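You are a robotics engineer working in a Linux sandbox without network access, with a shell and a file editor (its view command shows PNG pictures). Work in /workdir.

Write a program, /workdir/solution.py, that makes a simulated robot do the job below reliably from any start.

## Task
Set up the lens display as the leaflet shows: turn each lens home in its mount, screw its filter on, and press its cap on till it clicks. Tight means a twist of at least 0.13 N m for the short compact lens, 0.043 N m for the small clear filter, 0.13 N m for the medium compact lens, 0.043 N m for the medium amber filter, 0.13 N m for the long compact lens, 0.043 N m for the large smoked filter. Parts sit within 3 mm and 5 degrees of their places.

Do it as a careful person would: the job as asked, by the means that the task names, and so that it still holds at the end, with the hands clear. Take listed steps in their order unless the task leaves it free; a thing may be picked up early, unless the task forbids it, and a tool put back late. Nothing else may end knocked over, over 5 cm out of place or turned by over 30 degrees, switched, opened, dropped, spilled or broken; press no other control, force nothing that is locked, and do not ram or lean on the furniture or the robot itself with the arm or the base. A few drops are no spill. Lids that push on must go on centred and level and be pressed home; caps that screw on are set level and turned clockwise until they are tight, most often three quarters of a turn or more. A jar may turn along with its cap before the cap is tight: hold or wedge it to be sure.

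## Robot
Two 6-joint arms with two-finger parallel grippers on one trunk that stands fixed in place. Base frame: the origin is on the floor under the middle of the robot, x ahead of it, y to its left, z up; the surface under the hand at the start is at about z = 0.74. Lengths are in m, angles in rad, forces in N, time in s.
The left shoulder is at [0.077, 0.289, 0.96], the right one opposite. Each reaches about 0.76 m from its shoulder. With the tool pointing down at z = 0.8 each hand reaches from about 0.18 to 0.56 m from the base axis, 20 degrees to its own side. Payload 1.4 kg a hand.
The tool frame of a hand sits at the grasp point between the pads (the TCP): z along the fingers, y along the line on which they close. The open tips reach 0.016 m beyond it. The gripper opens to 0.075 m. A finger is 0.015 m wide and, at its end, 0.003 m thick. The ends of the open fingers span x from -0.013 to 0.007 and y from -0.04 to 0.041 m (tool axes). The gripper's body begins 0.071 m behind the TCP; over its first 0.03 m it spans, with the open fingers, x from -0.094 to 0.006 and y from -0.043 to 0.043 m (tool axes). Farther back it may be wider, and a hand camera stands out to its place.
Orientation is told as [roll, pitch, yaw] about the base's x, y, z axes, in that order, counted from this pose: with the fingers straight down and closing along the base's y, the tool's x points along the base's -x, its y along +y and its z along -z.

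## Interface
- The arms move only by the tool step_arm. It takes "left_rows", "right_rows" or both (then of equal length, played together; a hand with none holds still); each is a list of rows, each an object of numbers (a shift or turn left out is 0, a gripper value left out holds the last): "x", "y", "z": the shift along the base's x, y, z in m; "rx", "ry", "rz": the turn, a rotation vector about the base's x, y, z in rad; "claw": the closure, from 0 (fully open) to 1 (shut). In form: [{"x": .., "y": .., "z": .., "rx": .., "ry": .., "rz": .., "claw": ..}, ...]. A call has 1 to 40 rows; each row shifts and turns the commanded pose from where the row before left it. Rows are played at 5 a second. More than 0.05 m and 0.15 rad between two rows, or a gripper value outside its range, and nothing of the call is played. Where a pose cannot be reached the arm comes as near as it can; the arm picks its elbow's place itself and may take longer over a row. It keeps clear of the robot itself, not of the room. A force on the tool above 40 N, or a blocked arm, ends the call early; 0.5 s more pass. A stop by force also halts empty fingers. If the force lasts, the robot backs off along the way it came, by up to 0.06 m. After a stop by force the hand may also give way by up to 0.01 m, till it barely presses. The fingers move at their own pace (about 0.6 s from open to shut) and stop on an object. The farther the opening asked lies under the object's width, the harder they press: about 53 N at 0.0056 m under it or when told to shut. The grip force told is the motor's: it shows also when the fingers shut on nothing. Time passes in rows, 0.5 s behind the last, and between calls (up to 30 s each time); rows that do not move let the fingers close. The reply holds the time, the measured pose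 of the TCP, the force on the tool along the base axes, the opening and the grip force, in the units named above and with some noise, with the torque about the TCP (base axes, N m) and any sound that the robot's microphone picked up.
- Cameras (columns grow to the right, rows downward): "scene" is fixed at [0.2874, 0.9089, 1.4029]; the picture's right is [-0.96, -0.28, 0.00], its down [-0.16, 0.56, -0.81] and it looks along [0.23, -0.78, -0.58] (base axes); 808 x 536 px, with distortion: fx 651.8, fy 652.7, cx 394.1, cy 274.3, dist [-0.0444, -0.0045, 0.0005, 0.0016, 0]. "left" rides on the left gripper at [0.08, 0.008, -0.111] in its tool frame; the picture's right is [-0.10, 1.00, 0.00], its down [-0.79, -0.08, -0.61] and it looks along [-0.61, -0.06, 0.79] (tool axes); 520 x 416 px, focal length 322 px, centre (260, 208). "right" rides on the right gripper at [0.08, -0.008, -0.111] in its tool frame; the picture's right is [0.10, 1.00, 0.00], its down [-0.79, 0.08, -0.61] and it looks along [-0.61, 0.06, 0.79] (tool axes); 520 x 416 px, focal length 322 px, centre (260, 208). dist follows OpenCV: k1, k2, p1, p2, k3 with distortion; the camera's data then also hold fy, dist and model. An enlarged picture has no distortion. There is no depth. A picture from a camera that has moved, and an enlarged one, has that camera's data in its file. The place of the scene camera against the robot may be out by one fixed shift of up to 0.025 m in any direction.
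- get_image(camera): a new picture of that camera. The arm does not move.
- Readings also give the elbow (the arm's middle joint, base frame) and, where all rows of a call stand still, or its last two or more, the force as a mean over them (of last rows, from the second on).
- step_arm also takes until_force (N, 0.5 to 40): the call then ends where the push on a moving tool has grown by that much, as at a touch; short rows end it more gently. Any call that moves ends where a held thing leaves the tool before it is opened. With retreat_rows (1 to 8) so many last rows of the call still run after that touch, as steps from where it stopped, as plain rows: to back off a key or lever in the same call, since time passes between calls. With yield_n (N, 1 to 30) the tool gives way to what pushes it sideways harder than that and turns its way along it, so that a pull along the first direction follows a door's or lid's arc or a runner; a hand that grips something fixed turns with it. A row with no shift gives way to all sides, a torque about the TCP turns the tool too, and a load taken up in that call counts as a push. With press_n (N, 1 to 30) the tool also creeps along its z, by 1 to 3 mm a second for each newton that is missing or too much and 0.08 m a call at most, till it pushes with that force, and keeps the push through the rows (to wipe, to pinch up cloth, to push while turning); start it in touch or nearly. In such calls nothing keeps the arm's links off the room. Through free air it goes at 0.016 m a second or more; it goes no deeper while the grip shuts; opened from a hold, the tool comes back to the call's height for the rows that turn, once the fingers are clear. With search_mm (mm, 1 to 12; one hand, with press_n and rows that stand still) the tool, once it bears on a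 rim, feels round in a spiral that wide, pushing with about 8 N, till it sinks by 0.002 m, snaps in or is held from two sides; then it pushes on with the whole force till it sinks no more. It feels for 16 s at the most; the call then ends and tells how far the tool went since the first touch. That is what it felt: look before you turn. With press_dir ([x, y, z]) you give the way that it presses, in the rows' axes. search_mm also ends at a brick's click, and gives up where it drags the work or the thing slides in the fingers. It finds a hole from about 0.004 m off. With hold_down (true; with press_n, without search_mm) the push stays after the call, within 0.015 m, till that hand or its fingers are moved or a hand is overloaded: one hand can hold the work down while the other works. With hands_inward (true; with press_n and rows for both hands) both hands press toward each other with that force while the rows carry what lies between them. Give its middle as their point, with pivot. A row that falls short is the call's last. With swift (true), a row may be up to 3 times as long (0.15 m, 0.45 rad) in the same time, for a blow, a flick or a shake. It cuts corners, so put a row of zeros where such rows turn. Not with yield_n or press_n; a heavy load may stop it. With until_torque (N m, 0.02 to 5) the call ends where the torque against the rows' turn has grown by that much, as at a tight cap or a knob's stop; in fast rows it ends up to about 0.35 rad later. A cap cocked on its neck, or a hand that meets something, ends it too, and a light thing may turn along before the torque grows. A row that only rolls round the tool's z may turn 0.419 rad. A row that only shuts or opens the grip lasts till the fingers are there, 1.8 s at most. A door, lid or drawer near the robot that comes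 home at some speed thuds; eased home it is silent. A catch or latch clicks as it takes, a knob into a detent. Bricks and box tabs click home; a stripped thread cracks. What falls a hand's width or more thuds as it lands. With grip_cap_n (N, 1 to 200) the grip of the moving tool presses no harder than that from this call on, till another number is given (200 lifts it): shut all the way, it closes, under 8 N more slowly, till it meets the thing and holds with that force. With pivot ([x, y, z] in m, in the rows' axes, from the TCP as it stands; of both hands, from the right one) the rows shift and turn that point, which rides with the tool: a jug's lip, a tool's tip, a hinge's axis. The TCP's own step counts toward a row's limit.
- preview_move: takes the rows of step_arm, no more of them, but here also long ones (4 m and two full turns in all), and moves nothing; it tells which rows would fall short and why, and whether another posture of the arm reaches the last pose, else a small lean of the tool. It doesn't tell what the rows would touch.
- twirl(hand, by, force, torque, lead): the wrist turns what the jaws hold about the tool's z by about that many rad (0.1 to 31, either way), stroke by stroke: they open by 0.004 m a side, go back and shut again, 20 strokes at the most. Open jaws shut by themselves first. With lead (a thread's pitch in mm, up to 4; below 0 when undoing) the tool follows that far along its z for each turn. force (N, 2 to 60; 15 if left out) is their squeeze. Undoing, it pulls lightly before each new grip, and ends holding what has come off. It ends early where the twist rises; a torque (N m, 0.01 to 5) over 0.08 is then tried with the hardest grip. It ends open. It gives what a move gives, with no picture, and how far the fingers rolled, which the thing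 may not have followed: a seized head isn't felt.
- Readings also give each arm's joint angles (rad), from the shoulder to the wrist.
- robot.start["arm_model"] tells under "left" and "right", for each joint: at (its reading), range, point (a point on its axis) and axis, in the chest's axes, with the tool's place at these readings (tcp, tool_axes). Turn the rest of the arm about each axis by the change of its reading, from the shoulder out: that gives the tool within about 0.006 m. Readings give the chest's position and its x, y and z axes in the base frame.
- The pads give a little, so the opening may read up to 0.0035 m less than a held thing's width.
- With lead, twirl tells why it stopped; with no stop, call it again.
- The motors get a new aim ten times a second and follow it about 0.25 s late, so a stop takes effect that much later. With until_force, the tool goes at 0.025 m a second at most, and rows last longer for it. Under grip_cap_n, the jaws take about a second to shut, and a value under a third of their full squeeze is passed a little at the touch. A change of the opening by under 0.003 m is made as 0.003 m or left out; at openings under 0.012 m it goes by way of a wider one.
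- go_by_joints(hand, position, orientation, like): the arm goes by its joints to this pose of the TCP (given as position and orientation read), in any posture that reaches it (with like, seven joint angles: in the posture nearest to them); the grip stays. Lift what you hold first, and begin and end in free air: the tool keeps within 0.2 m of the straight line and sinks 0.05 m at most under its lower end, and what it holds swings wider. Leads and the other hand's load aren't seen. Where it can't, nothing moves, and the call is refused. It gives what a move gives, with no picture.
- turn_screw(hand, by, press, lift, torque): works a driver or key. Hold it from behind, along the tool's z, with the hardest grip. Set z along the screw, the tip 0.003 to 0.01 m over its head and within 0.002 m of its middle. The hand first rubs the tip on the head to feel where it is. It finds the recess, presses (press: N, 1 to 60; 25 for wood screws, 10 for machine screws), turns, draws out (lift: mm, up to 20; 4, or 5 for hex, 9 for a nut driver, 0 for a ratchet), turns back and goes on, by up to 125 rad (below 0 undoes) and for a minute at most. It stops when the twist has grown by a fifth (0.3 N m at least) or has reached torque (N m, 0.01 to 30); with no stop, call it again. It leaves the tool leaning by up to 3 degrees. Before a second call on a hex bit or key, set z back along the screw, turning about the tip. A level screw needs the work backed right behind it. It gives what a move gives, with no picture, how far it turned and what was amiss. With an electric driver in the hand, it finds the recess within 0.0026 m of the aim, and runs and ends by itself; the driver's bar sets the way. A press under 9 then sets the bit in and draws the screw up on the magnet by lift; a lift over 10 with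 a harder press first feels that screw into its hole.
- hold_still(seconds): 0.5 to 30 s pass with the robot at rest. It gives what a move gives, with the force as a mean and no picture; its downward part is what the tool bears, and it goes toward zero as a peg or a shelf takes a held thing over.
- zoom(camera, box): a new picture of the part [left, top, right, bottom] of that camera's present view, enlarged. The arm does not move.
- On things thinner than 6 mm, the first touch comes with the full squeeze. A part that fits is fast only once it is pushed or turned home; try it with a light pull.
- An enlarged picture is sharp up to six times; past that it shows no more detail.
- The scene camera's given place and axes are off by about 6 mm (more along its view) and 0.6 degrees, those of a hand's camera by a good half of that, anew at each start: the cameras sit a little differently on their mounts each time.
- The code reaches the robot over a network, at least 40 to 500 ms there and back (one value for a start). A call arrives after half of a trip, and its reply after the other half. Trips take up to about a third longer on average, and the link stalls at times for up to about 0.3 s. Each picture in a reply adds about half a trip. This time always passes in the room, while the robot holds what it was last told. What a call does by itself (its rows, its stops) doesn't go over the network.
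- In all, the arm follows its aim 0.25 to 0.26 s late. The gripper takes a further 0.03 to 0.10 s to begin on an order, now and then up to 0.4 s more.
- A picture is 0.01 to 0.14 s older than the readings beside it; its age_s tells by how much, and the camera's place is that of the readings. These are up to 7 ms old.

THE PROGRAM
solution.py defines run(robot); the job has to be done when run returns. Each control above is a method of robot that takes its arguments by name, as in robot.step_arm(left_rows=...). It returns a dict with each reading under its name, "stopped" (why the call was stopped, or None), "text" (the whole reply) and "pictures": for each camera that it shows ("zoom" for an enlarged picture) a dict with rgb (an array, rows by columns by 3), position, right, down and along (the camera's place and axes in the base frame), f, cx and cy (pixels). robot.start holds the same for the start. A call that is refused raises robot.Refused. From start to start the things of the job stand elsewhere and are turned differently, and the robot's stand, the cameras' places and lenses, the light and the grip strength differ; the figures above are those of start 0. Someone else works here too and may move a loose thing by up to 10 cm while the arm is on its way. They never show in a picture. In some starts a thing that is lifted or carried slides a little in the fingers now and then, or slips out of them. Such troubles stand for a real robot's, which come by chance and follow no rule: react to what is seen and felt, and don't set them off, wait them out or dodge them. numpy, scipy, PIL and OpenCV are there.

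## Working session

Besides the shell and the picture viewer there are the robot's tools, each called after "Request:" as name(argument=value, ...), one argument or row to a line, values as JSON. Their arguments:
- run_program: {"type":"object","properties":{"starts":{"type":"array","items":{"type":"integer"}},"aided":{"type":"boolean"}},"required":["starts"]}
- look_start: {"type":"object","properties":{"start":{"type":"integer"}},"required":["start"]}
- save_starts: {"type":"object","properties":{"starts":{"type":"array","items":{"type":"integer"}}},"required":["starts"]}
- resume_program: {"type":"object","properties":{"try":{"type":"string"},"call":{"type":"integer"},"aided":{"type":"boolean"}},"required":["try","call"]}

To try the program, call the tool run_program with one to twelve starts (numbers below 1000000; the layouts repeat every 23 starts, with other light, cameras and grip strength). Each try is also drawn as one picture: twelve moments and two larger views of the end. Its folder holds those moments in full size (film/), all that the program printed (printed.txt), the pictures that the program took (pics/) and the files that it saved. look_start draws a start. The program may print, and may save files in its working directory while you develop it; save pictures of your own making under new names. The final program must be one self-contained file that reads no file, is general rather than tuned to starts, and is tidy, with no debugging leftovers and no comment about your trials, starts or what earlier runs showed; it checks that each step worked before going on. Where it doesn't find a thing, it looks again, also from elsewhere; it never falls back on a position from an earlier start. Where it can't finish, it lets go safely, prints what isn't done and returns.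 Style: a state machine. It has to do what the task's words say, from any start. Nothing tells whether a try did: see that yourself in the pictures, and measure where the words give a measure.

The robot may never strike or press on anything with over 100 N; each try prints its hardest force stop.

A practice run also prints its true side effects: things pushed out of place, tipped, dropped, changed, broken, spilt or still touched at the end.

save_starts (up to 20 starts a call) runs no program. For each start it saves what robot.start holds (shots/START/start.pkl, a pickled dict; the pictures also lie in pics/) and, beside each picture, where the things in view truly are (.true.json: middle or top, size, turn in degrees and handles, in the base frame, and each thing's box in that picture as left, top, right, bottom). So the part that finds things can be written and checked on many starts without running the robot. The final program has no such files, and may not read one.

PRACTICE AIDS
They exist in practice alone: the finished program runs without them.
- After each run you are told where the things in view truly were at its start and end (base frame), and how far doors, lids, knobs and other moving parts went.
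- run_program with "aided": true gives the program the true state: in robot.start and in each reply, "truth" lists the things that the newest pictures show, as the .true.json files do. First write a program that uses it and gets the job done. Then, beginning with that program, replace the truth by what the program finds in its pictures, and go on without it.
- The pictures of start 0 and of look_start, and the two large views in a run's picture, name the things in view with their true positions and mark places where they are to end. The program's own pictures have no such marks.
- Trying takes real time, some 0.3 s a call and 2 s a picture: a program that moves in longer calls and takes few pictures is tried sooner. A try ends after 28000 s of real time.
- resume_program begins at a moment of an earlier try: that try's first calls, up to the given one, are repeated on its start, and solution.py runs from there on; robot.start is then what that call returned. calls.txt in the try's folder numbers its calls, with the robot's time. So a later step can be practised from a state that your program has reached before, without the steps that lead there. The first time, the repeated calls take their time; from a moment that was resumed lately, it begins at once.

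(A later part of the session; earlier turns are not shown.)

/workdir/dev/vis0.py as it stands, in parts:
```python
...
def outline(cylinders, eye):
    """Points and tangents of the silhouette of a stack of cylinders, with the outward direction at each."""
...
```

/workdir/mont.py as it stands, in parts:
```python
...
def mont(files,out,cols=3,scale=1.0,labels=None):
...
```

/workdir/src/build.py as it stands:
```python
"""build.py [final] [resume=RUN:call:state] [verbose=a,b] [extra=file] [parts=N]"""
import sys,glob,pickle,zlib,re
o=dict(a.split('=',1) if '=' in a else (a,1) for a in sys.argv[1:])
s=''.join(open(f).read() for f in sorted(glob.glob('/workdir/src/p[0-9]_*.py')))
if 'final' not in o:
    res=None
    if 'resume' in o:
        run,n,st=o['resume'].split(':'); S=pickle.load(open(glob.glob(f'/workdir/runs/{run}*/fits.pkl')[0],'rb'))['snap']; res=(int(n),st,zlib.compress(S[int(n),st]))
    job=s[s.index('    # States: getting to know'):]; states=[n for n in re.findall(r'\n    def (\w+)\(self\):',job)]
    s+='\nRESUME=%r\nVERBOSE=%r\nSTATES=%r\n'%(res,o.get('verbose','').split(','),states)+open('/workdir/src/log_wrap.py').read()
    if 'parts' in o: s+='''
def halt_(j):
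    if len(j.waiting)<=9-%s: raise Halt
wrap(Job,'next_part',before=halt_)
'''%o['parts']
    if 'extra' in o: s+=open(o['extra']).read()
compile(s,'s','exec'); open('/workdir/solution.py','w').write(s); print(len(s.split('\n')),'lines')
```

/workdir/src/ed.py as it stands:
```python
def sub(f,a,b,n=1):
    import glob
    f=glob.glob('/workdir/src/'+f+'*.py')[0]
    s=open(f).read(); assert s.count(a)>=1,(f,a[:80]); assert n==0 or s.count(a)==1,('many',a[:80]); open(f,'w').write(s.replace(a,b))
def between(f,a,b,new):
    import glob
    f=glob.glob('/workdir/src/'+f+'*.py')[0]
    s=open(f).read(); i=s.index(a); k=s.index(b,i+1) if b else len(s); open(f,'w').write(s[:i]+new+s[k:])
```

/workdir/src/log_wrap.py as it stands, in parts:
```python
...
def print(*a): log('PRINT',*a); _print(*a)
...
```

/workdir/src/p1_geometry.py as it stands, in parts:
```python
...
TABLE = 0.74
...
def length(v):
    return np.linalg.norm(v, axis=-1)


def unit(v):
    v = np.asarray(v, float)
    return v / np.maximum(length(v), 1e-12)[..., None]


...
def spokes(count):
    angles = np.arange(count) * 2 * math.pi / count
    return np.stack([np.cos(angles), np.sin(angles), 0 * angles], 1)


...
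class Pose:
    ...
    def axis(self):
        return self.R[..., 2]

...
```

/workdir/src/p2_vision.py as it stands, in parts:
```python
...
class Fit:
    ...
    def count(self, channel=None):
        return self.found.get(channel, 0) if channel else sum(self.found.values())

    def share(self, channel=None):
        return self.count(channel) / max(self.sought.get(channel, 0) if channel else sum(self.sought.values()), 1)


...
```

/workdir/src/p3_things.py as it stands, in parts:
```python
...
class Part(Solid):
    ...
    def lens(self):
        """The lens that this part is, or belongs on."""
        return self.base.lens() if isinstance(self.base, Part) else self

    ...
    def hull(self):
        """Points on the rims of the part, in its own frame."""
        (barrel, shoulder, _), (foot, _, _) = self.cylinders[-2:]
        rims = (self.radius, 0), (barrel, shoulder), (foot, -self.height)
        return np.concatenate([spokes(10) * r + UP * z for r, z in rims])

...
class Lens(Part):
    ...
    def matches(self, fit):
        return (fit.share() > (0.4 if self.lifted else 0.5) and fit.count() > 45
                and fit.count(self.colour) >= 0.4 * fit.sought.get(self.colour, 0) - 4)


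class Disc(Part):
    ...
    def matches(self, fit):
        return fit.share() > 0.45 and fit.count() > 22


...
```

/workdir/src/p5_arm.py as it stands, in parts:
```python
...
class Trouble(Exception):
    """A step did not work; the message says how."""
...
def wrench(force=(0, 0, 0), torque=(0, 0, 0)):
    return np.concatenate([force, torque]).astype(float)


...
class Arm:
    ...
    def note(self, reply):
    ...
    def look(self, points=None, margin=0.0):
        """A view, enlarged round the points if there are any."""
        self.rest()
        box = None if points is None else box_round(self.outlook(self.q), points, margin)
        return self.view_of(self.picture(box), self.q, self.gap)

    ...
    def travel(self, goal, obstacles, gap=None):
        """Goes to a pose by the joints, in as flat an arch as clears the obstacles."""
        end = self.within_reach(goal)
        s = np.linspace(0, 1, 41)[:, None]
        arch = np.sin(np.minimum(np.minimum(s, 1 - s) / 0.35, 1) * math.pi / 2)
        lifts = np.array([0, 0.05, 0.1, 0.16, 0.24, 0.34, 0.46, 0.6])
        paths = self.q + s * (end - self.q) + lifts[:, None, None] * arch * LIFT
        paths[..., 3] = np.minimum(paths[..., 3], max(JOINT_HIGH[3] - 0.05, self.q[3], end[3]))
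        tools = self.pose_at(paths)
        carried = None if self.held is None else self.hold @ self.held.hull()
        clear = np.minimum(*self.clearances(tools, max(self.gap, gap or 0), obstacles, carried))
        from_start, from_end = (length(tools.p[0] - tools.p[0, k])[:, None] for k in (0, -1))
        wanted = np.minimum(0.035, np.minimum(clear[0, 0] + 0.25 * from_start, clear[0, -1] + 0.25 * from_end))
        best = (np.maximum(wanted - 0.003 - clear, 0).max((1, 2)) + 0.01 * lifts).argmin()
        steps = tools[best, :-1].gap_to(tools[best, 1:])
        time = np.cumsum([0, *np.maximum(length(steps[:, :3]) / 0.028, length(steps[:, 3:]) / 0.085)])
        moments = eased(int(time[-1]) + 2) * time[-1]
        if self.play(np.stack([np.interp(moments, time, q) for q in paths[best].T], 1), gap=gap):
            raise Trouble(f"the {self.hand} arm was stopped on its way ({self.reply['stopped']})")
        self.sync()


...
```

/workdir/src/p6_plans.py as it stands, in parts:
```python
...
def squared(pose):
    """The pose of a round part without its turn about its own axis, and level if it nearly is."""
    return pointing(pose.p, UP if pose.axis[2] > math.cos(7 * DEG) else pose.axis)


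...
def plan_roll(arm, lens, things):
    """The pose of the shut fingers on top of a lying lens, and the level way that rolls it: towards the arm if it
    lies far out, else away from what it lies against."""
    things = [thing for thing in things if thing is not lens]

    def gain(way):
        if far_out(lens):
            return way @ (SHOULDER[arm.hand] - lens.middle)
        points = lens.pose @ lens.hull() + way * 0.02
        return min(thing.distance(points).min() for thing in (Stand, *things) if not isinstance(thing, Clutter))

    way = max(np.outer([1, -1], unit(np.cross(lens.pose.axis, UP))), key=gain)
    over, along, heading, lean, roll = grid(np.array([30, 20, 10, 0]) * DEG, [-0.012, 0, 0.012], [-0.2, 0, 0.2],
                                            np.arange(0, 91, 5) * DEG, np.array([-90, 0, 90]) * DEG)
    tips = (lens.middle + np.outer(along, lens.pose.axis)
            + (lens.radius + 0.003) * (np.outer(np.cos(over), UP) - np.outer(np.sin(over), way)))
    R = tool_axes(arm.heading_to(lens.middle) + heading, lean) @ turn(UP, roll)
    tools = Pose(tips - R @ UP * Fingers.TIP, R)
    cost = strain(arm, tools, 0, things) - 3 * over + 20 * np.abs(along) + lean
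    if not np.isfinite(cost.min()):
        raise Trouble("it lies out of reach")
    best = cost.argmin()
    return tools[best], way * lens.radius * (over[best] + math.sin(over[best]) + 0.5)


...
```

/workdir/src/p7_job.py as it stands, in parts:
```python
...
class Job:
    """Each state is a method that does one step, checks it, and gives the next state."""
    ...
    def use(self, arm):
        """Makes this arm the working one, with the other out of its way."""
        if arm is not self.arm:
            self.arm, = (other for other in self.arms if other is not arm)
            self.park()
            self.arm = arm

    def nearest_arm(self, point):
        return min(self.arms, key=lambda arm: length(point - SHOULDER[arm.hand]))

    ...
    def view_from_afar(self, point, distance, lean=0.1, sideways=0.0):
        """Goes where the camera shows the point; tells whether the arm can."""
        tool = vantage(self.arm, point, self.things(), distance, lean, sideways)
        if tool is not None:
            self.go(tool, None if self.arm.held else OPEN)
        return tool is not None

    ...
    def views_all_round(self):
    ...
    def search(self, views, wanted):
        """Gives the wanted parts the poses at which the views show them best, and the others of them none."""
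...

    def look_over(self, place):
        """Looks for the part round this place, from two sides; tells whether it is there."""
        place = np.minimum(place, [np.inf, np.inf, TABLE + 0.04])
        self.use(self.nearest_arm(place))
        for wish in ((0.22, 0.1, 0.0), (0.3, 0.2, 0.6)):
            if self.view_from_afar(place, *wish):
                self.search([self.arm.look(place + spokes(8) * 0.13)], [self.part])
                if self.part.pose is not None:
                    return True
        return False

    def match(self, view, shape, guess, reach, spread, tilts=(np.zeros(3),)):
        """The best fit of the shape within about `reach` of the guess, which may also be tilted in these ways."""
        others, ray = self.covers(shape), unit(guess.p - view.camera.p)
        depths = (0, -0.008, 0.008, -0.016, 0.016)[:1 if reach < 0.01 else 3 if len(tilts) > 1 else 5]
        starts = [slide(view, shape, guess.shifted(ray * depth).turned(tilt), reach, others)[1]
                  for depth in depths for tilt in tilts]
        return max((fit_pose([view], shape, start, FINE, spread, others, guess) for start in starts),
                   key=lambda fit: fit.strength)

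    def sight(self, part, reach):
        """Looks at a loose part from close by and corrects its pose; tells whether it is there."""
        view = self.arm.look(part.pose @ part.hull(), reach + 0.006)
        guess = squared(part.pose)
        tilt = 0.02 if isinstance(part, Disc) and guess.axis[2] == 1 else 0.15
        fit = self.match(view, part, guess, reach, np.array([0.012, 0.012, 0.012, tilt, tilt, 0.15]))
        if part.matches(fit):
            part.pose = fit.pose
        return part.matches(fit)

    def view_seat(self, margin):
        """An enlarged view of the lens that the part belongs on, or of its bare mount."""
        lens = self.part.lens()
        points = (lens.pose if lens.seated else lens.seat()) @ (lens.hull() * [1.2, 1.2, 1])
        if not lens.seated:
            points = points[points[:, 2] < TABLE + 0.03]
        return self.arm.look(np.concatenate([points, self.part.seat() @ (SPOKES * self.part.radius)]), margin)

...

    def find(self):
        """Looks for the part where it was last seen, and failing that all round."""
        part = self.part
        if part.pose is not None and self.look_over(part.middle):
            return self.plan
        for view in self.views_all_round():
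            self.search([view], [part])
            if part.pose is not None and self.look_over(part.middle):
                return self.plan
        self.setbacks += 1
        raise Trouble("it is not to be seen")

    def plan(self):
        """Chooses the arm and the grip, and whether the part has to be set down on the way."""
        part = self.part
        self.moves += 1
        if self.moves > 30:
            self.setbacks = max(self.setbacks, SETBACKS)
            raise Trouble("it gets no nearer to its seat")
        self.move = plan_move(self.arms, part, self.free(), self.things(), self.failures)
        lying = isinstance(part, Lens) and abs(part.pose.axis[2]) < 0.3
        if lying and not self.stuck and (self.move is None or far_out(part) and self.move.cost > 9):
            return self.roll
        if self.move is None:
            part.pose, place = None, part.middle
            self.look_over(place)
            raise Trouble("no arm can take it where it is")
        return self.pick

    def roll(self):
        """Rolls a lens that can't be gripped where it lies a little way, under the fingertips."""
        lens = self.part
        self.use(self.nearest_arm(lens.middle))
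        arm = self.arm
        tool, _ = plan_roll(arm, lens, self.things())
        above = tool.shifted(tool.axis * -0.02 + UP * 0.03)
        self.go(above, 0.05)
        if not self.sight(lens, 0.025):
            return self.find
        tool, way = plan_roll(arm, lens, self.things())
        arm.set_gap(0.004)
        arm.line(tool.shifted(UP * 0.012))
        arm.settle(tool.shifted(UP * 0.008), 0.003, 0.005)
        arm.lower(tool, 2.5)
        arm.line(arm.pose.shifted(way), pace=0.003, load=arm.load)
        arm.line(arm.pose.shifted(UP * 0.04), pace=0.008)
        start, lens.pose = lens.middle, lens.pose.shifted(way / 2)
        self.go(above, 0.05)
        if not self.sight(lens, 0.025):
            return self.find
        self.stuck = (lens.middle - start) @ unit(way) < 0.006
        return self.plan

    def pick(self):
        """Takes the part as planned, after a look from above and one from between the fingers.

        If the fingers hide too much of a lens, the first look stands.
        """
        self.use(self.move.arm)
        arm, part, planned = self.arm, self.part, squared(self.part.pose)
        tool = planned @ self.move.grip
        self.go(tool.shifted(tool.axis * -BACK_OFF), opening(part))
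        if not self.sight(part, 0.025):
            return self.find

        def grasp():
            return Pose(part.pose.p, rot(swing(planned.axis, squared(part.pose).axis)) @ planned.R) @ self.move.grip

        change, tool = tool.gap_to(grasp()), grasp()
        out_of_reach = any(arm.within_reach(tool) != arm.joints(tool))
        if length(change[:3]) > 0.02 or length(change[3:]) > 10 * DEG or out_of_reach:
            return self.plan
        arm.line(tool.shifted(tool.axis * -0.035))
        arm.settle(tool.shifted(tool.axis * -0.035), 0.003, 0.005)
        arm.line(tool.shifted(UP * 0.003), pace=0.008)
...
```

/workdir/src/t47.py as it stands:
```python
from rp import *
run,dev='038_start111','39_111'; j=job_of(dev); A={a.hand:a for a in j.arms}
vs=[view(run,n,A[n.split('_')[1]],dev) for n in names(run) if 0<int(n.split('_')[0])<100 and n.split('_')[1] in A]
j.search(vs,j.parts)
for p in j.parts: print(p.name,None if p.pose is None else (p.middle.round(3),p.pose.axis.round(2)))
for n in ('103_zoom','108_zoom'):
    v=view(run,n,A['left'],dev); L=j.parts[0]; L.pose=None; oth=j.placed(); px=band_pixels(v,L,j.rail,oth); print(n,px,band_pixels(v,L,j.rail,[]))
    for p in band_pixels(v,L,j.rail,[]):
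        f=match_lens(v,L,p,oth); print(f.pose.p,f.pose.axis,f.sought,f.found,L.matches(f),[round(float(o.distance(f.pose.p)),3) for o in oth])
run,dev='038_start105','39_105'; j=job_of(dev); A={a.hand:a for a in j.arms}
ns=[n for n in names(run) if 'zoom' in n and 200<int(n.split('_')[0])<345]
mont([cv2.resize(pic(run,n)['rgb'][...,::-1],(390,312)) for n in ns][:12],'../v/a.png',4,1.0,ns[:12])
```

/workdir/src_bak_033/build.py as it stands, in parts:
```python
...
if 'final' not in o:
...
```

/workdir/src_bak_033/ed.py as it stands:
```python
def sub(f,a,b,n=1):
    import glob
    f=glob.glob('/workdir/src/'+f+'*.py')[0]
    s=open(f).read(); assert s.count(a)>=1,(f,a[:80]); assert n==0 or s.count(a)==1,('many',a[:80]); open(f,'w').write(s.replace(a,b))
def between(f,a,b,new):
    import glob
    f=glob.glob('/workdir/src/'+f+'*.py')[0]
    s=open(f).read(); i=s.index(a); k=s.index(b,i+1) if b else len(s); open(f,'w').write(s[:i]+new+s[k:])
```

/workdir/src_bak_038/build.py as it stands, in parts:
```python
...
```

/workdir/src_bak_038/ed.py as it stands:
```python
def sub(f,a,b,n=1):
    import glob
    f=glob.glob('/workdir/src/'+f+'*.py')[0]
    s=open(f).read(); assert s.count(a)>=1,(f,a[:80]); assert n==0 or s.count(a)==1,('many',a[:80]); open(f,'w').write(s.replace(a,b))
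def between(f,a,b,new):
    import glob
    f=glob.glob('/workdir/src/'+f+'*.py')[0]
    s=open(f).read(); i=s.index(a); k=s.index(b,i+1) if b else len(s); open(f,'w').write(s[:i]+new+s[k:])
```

View /workdir/v/a.png

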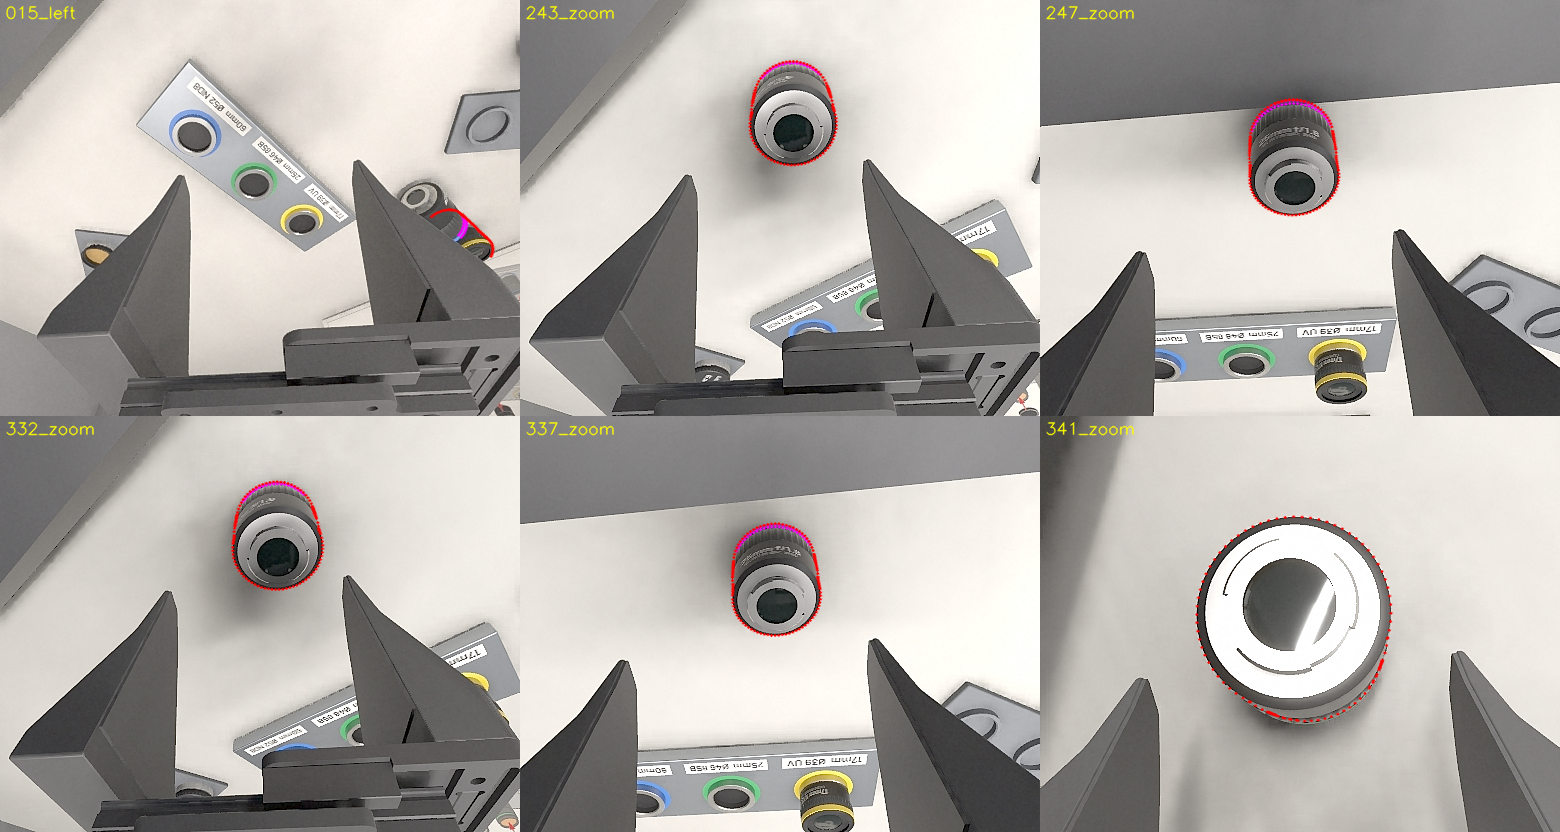

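```bash
cd /workdir/src; cat ../runs/03[3-9]_*/printed.txt | grep -i "left the tool\|not in the fingers" | cut -d: -f1 | sort | uniq -c; tail -22 log_wrap.py; python - <<'E'
from ed import *
sub('p3','''        return (fit.share() > (0.4 if self.lifted else 0.5) and fit.count() > 45
                and fit.count(self.colour) >= 0.4 * fit.sought.get(self.colour, 0) - 4)
''','''        """A fair fit with its band, or a very good one of the outline alone: seen end on, the band is faint."""
        banded = fit.count(self.colour) >= 0.4 * fit.sought.get(self.colour, 0) - 4
        return (banded and fit.share() > (0.4 if self.lifted else 0.5) and fit.count() > 45
                or fit.share("light") > 0.72 and fit.count("light") > 70)
''')
between('p7','    def look_over(self, place):','    def match(self, view','''    def look_over(self, place):
        """Looks for the part round this place, from two sides; tells whether it is there."""
        part, last_seen = self.part, self.part.pose
        place = np.minimum(place, [np.inf, np.inf, TABLE + 0.04])
        self.use(self.nearest_arm(place))
        for wish in ((0.22, 0.1, 0.0), (0.3, 0.2, 0.6)):
            if self.view_from_afar(place, *wish):
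                view = self.arm.look(place + spokes(8) * 0.13)
                self.search([view], [part])
                if part.pose is not None:
                    return True
                if isinstance(part, Lens) and last_seen is not None and last_seen.axis[2] < -0.9:
                    if self.confirm(view, part, last_seen, 0.025):
                        return True
        return False

''')
between('p7','    def sight(self, part, reach):','    def view_seat(','''    def confirm(self, view, part, pose, reach):
        """Corrects the pose of a loose part if the view shows it near this one; tells whether it does."""
        guess = squared(pose)
        tilt = 0.02 if isinstance(part, Disc) and guess.axis[2] == 1 else 0.15
        fit = self.match(view, part, guess, reach, np.array([0.012, 0.012, 0.012, tilt, tilt, 0.15]))
        if part.matches(fit):
            part.pose = fit.pose
        return part.matches(fit)

    def sight(self, part, reach):
        """Looks at a loose part from close by and corrects its pose; tells whether it is there."""
        return self.confirm(self.arm.look(part.pose @ part.hull(), reach + 0.006), part, part.pose, reach)

''')
sub('p7','''        """Looks for the part round this place, from two sides; tells whether it is there."""
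        part, last_seen''','''        """Looks for the part round this place, from two sides; tells whether it is there.

        A lens that stands on its face hides its band from above, so it is also sought by its outline.
        """
        part, last_seen''')
between('p7','    def find(self):','    def plan(self):','''    def find(self):
        """Looks for the part where it was last seen, and failing that all round.

        If that is in vain too, the places of all loose parts are worked out anew, as a wrong one may mask it.
        """
        part, views = self.part, []
        if part.pose is not None and self.look_over(part.middle):
            return self.plan
        for view in self.views_all_round():
            views.append(view)
            self.search([view], [part])
            if part.pose is not None and self.look_over(part.middle):
                return self.plan
        self.search(views, [loose for loose in self.parts if not loose.seated])
        self.setbacks += 1
        raise Trouble("it is not to be seen")

''')
sub('p6','''    return tools[best], way * lens.radius * (over[best] + math.sin(over[best]) + 0.5)
''','''    return tools[best], way * lens.radius * (math.sin(over[best]) + 0.4)
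''')
sub('p6','''    lies far out, else away from what it lies against."""
''','''    lies far out, else away from what it lies against.

    The way ends just past the top of the lens: sliding farther down a blocked lens, the fingers would flick it away.
    """
''')
sub('p7','''        self.stuck = (lens.middle - start) @ unit(way) < 0.006
''','''        self.stuck = (lens.middle - start) @ unit(way) < 0.2 * length(way)
''')
E
python t47.py | head -9
```

```text
     21 long lens
      1 medium cap
     17 medium lens
     14 short lens
SEG=[]
wrap(Arm,'follow',after_follow,lambda a,*x,**k:a.pose)
wrap(Job,'stroke',lambda j,r,n,b,grips:log('    stroke %d of %d'%(r[0]*5,len(grips.p)*5-5),'FIRM' if r[1] else '','lean %.0f'%(acos_(-j.arm.pose.axis[2])/DEG),' '.join(SEG),'gap',mm(j.arm.gap),tr(j.part)),lambda *a:SEG.clear())
wrap(Arm,'rest',lambda a,r,n,b:log('    rest calls',n,mm(a.pose.p-b)) if n>1 else None,lambda a:a.pose.p)
wrap(Job,'over_seat',lambda j,r,n,b,offset:log('    over_seat shift',mm(r.p-j.arm.placing(j.part.seat()).p-offset)) if length(r.p-j.arm.placing(j.part.seat()).p-offset)>1e-4 else None)
wrap(Job,'sight_held',lambda j,r,n,b:log('    bite',mm((j.arm.hold.inverse()@Fingers(j.arm.gap).points())[:,2].min()),'lean %.0f'%(acos_(-j.arm.hold.axis[2])/DEG)))
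wrap(Arm,'press',lambda a,r,n,b,load,rows=2,at=None:log('    press',load[:3],'moved',mm(a.pose.p-at.p),'rot %.1f'%(length(a.pose.gap_to(at)[3:])/DEG),'F',a.reply[a.hand+'_ft_force'],'gap',mm(a.gap)) if at is not None else None)
_print=print
def print(*a): log('PRINT',*a); _print(*a)
class Halt(Exception): pass
def run(robot):
    spy=Spy(robot); j=Job(spy) if RESUME is None else unplain(pickle.loads(zlib.decompress(RESUME[2])),{})
    CUR['job']=j
    try:
        if RESUME is None: j.run()
        else:
            CUR['n']=RESUME[0]; j.robot=spy
            for a in j.arms: a.robot=spy
            j.survey=getattr(j,RESUME[1]); j.run()
    except Halt: log('halt')
    except Exception: log(traceback.format_exc()); _print(traceback.format_exc()[-600:])
    open('log.txt','w').write('\n'.join(LOGF)+'\n'); pickle.dump(dict(fits=FITS,snap=SNAP,leads=LEADS,trace=TRACE),open('fits.pkl','wb'))
short lens (array([0.661, 0.287, 0.755]), array([0.02, 0.01, 1.  ]))
medium lens (array([0.425, 0.429, 0.763]), array([ 0.02, -0.01,  1.  ]))
long lens (array([0.551, 0.259, 0.764]), array([0.98, 0.18, 0.09]))
clear filter (array([ 0.453, -0.29 ,  0.754]), array([-0.01, -0.  ,  1.  ]))
amber filter (array([ 0.349, -0.173,  0.757]), array([-0.01,  0.02,  1.  ]))
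smoked filter (array([ 0.401, -0.23 ,  0.75 ]), array([0.01, 0.01, 1.  ]))
small cap (array([ 0.462, -0.177,  0.748]), array([0.02, 0.01, 1.  ]))
medium cap (array([ 0.518, -0.235,  0.751]), array([0.01, 0.  , 1.  ]))
large cap (array([ 0.407, -0.118,  0.758]), array([-0.01,  0.01,  1.  ]))
```

```bash
cd /workdir/src; grep -l "medium cap.*\(left the tool\|not in the fingers\)" ../runs/03[3-9]_*/printed.txt | xargs grep -H cap; cat > pm.py <<'E'
"""pm.py 038_start107 t0 t1 [max] : montage of the program's pictures between two times"""
import sys,glob,cv2,os,re
sys.path.append('/workdir/dev'); from mont import mont
run,t0,t1=sys.argv[1],float(sys.argv[2]),float(sys.argv[3]); mx=int(sys.argv[4]) if len(sys.argv)>4 else 12
C=[l.split() for l in open(f'/workdir/runs/{run}/calls.txt')]; C=[c for c in C if c[3] in('zoom','get_image')]
fs=[f for n,f in sorted((int(os.path.basename(f).split('_')[0]),f) for f in glob.glob(f'/workdir/runs/{run}/pics/*.png')) if n]
assert len(fs)==len(C),(len(fs),len(C))
fs=[(c,f) for c,f in zip(C,fs) if t0<=float(c[1])<=t1]; print(len(fs),[(c[0],os.path.basename(f)[:-4]) for c,f in fs[:mx]]); fs=fs[:mx]
mont([cv2.resize(cv2.imread(f),(390,312)) for n,f in fs],'/workdir/v/a.png',4,1.0,[f'{os.path.basename(f)[:-4]} c{c[0]} {c[1]}s' for c,f in fs])
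E
python pm.py 038_start105 200 330; grep -n "==" ../runs/039_start105/log.txt | sed -n 8,22p | cut -c1-140
```

```text
../runs/034_start15/printed.txt:medium cap: it is not in the fingers
16 [('157', '184_zoom'), ('163', '191_zoom'), ('171', '199_zoom'), ('186', '216_zoom'), ('190', '220_zoom'), ('195', '226_left'), ('199', '230_left'), ('203', '234_left'), ('207', '239_left'), ('211', '243_zoom'), ('215', '247_zoom'), ('219', '252_left')]
34: 128  171.6 == tighten short lens left [481.4 216.4 779.7] true [482.0 214.0 778.0] tilt 0 yaw 13.0
45: 157  212.0 == next_part short lens left [482.2 216.6 779.3] true [482.0 214.0 778.0] tilt 0 yaw -48.0
46: 157  212.0 == find medium lens left [338.2 273.5 766.1] true [338.0 274.0 767.0] tilt 90 yaw 145.0
48: 161  218.0 == plan medium lens left [338.3 273.3 767.1] true [338.0 274.0 767.0] tilt 90 yaw 145.0
50: 161  218.0 == pick medium lens left [338.3 273.3 767.1] true [338.0 274.0 767.0] tilt 90 yaw 145.0
53: 167  235.3 == find medium lens right [338.3 273.3 767.1] true [338.0 274.0 767.0] tilt 90 yaw 145.0
55: 173  249.3 == plan medium lens left [337.9 273.5 766.9] true [338.0 274.0 767.0] tilt 90 yaw 145.0
57: 173  249.3 == pick medium lens left [337.9 273.5 766.9] true [338.0 274.0 767.0] tilt 90 yaw 145.0
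60: 180  267.8 == find medium lens right [337.9 273.5 766.9] true [338.0 274.0 767.0] tilt 90 yaw 145.0
62: 186  281.7 == plan medium lens left [337.8 273.4 766.7] true [338.0 274.0 767.0] tilt 90 yaw 145.0
64: 186  281.7 == pick medium lens left [337.8 273.4 766.7] true [338.0 274.0 767.0] tilt 90 yaw 145.0
67: 193  300.1 == find medium lens right [337.8 273.4 766.7] true [338.0 274.0 767.0] tilt 90 yaw 145.0
69: 199  314.1 == plan medium lens left [338.0 273.6 767.0] true [338.0 274.0 767.0] tilt 90 yaw 145.0
71: 199  314.1 == pick medium lens left [338.0 273.6 767.0] true [338.0 274.0 767.0] tilt 90 yaw 145.0
77: 215  342.9 == carry medium lens right [337.6 274.3 770.7] true [336.0 273.0 804.0] tilt 89 yaw 146.0
```

View /workdir/v/a.png

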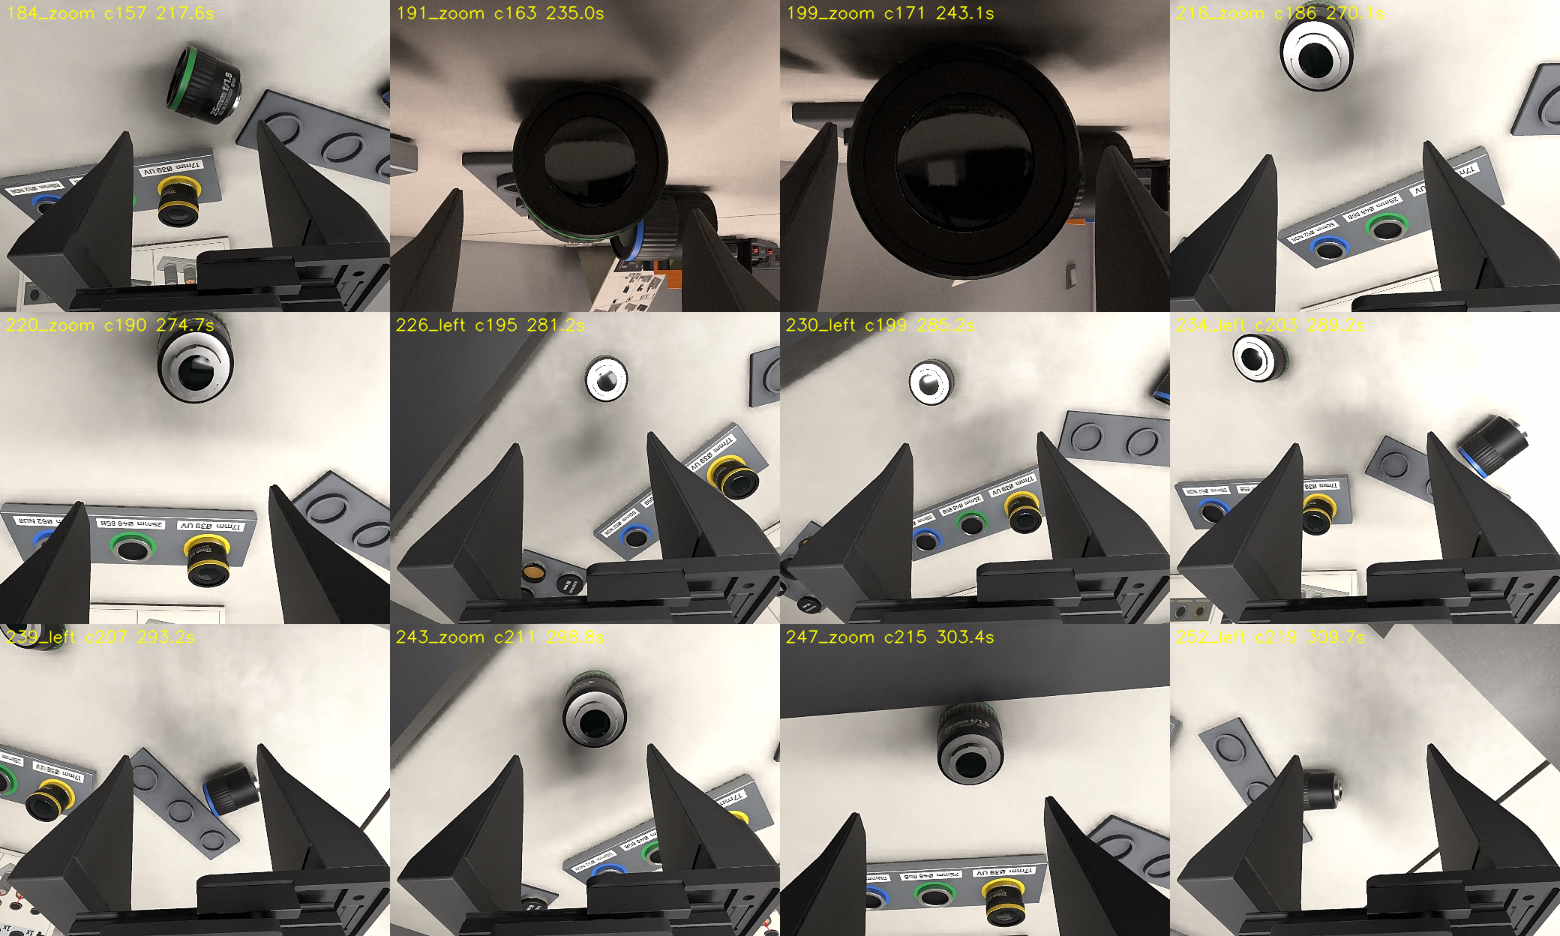

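```bash
cd /workdir/src; sed -n 49,100p ../runs/039_start105/log.txt | grep -v "settle\|search\|== find\|== plan" | cut -c1-150; python fv.py 39_105:9,11,13,15,16,17
```

```text
 161  218.0    move right lean -40 cost 3.9 [280.0 140.0 794.0][0. 0. 1.] spots 40
 161  218.0 == pick medium lens left [338.3 273.3 767.1] true [338.0 274.0 767.0] tilt 90 yaw 145.0
 165  234.2     sync moved [0.6 2.5 2.1] lead [ 0.1  0.8 -0.5 -0.7 -0.2  0. ] [ 0.2  0.8 -0.6  0.2  0.2 -0. ]
 167  235.3     match#9 medium lens  FAIL 0.67 54 d [-2.1 1.5 1.8] tilt 3.9
 173  249.3    move right lean -40 cost 3.9 [280.0 140.0 794.0][0. 0. 1.] spots 40
 173  249.3 == pick medium lens left [337.9 273.5 766.9] true [338.0 274.0 767.0] tilt 90 yaw 145.0
 179  267.8     rest calls 2 [-0.1 0.8 0.2]
 180  267.8     match#11 medium lens  FAIL 0.70 58 d [-1.7 1.7 1.9] tilt 4.4
 186  281.7    move right lean -40 cost 3.9 [280.0 140.0 794.0][0. 0. 1.] spots 40
 186  281.7 == pick medium lens left [337.8 273.4 766.7] true [338.0 274.0 767.0] tilt 90 yaw 145.0
 192  300.1     rest calls 2 [-0.5 0.3 0.1]
 193  300.1     match#13 medium lens  FAIL 0.66 59 d [-1.6 1.4 1.8] tilt 4.8
 199  314.1    move right lean -40 cost 3.9 [280.0 140.0 794.0][0. 0. 1.] spots 40
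 199  314.1 == pick medium lens left [338.0 273.6 767.0] true [338.0 274.0 767.0] tilt 90 yaw 145.0
 205  331.5     match#15 medium lens  OK 0.86 60 d [-1.6 1.1 2.3] tilt 1.8
 210  336.2     match#16 medium lens  OK 0.84 53 d [1.4 -0.6 1.3] tilt 1.5
 214  340.8     grip [53.3] 29.7 moved [0.1 -0.1 0.0]
 215  342.9 == carry medium lens right [337.6 274.3 770.7] true [336.0 273.0 804.0] tilt 89 yaw 146.0
 216  345.7       ! stopped in row 10 (right hand): the held thing left the tool; the commanded pose is now the measured one ['heard: thud']
 216  345.7 PRINT medium lens: the right arm was stopped on its way (stopped in row 10 (right hand): the held thing left the tool; the commanded pose 
 216  345.7 == recover medium lens right [337.2 272.2 810.1] true [234.0 118.0 767.0] tilt 90 yaw -9.0
 225  362.3    move left lean -40 cost 4.2 [320.0 140.0 794.0][0. 0. 1.] spots 36
 225  362.3 == pick medium lens left [233.9 115.2 768.5] true [234.0 118.0 767.0] tilt 90 yaw -9.0
 229  371.9     match#18 medium lens  OK 0.91 67 d [-0.8 1.2 2.6] tilt 2.4
 234  377.9     rest calls 2 [-0.3 0.0 -0.4]
 235  377.9     match#19 medium lens  OK 0.96 69 d [-1.3 -0.6 -0.2] tilt 0.5
 238  381.5     grip [53.8] 29.2 moved [0.2 -0.0 -0.0]
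 239  383.6 == carry medium lens left [230.9 115.9 770.7] true [232.0 119.0 815.0] tilt 90 yaw -7.0
 243  390.4     match#20 medium lens held OK 1.00 52 d [-0.6 0.1 0.6] tilt 0.2
 243  390.4     bite [-37.6] lean 40
 243  390.4 == set_down medium lens left [318.0 141.0 816.5] true [319.0 141.0 815.0] tilt 2 yaw -116.0
 248  396.4     lower [-1.1 0.3 -1.6] rot 0.6 calls 4 true [320.0 140.0 767.0] tilt 1 yaw -116.0
 251  399.7    move left lean 4 cost 0.0 seat spots 32
 251  399.7 == pick medium lens left [319.1 140.3 768.4] true [321.0 139.0 767.0] tilt 0 yaw -116.0
 255  406.1     match#21 medium lens  OK 0.92 105 d [2.4 -1.7 0.4] tilt 0.6
```

View /workdir/v/a.png

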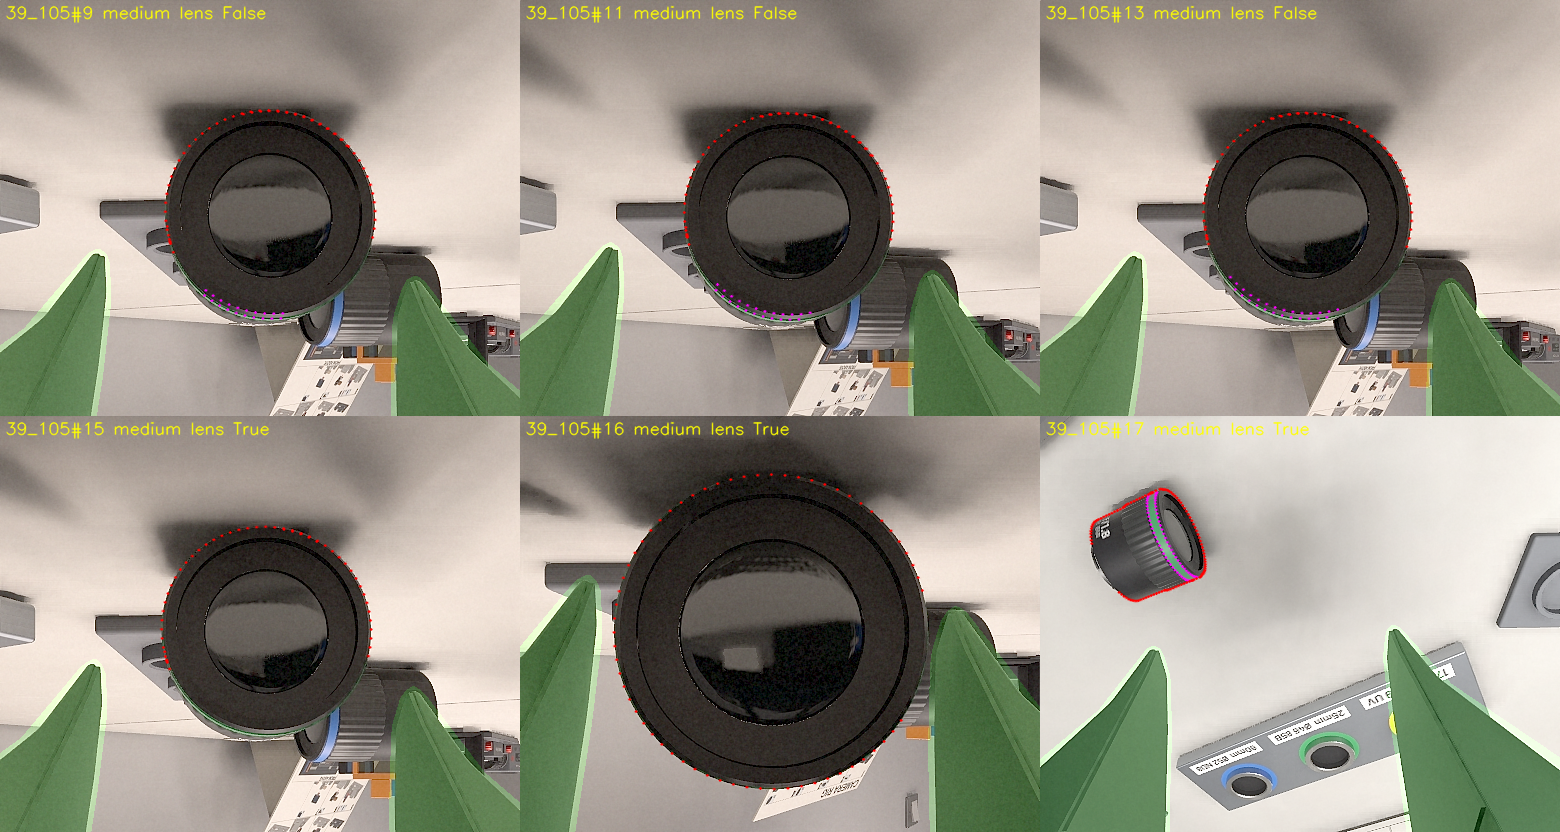

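```bash
cd /workdir/src; python - <<'E'
from ed import *
sub('p3','''fit.count("light") > 70)''','''fit.count("light") > 45)''')
sub('p7','''        if not self.sight(part, 0.025):
            return self.find

        def grasp():''','''        if not self.sight(part, 0.025):
            self.failures.append(tool)
            return self.find

        def grasp():''')
sub('p5','''        time = np.cumsum([0, *np.maximum(length(steps[:, :3]) / 0.028, length(steps[:, 3:]) / 0.085)])
''','''        pace = np.array([0.028, 0.085]) * (1 if self.held is None else 0.5)
        time = np.cumsum([0, *np.maximum(length(steps[:, :3]) / pace[0], length(steps[:, 3:]) / pace[1])])
''')
sub('p5','''"""Goes to a pose by the joints, in as flat an arch as clears the obstacles."""''','''"""Goes to a pose by the joints, in as flat an arch as clears the obstacles, and gently with a part in hand."""''')
E
cat > x_res.py <<'E'

_unplain0=unplain
def unplain(o,memo):
    top=not memo; j=_unplain0(o,memo)
    if top:
        _run0=j.run
        def go():
            for a in j.arms: a.note(j.robot.start); a.aim=a.q; a.held=None; a.load=wrench()
            j.part.lifted=False
            Job.run(j)
        j.run=go
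    return j
E
sed -n 176,186p ../runs/038_start105/calls.txt | tr '\n' ';'; grep -n "== find medium" ../runs/039_start105/log.txt | tail -1; python build.py parts=2 resume=039_start105:157:find extra=x_res.py verbose=pick
```

```text
176 249.7 s step_arm;177 253.5 s step_arm;178 254.3 s step_arm;179 255.5 s step_arm;180 257.0 s step_arm;181 263.2 s step_arm;182 264.0 s go_by_joints;183 268.1 s step_arm;184 268.9 s go_by_joints;185 270.0 s hold_still;186 270.1 s zoom;81: 219  349.4 == find medium lens right [292.6 191.1 915.1] true [234.0 118.0 767.0] tilt 90 yaw -9.0
2298 lines
```

Request:
resume_program(
  try="038_start105",
  call=184,
  aided=true,
)

```text
start 105: the program ran to its end; ended at 650 s after 299 calls; force stops 0; side effects: none; picture: runs/040_start105/film.png
truly, at the start (base frame, m): lens display rail middle [0.472, 0.122, 0.752], turned -91.0 degrees; short compact lens middle [0.577, 0.164, 0.76], turned 10.0 degrees; small clear filter middle [0.458, -0.322, 0.759], turned -101.0 degrees; small pinch cap middle [0.505, -0.22, 0.759], turned -96.0 degrees; medium compact lens middle [0.338, 0.274, 0.767], turned 145.0 degrees; medium amber filter middle [0.405, -0.171, 0.759], turned -81.0 degrees; medium pinch cap middle [0.531, -0.296, 0.759], turned -82.0 degrees; long compact lens middle [0.381, 0.481, 0.769], turned 132.0 degrees; large smoked filter middle [0.431, -0.246, 0.759], turned -61.0 degrees; large pinch cap middle [0.478, -0.145, 0.759], turned -68.0 degrees; lens holder middle [0.455, 0.417, 0.747], turned -121.0 degrees; filter board middle [0.468, -0.233, 0.747], turned -71.0 degrees
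truly, at the end (base frame, m): lens display rail middle [0.472, 0.122, 0.752], turned -90.0 degrees; short compact lens middle [0.481, 0.214, 0.778], turned -51.0 degrees; small clear filter middle [0.458, -0.322, 0.759], turned -101.0 degrees; small pinch cap middle [0.505, -0.22, 0.759], turned -96.0 degrees; medium compact lens middle [0.481, 0.122, 0.785], turned 147.0 degrees; medium amber filter middle [0.405, -0.171, 0.759], turned -81.0 degrees; medium pinch cap middle [0.531, -0.296, 0.759], turned -82.0 degrees; long compact lens middle [0.381, 0.481, 0.769], turned 132.0 degrees; large smoked filter middle [0.431, -0.246, 0.759], turned -61.0 degrees; large pinch cap middle [0.478, -0.145, 0.759], turned -68.0 degrees; leaflet middle [0.742, 0.052, 0.873], turned -91.0 degrees; lens holder middle [0.455, 0.417, 0.747], turned -121.0 degrees; filter board middle [0.468, -0.233, 0.747], turned -71.0 degrees
medium lens: it is not in the fingers
medium lens: the hand does not get to its place
medium lens: the left arm was stopped on its way (stopped in row 31 (left hand): the held thing left the tool; the commanded pose is now the measured one)
```

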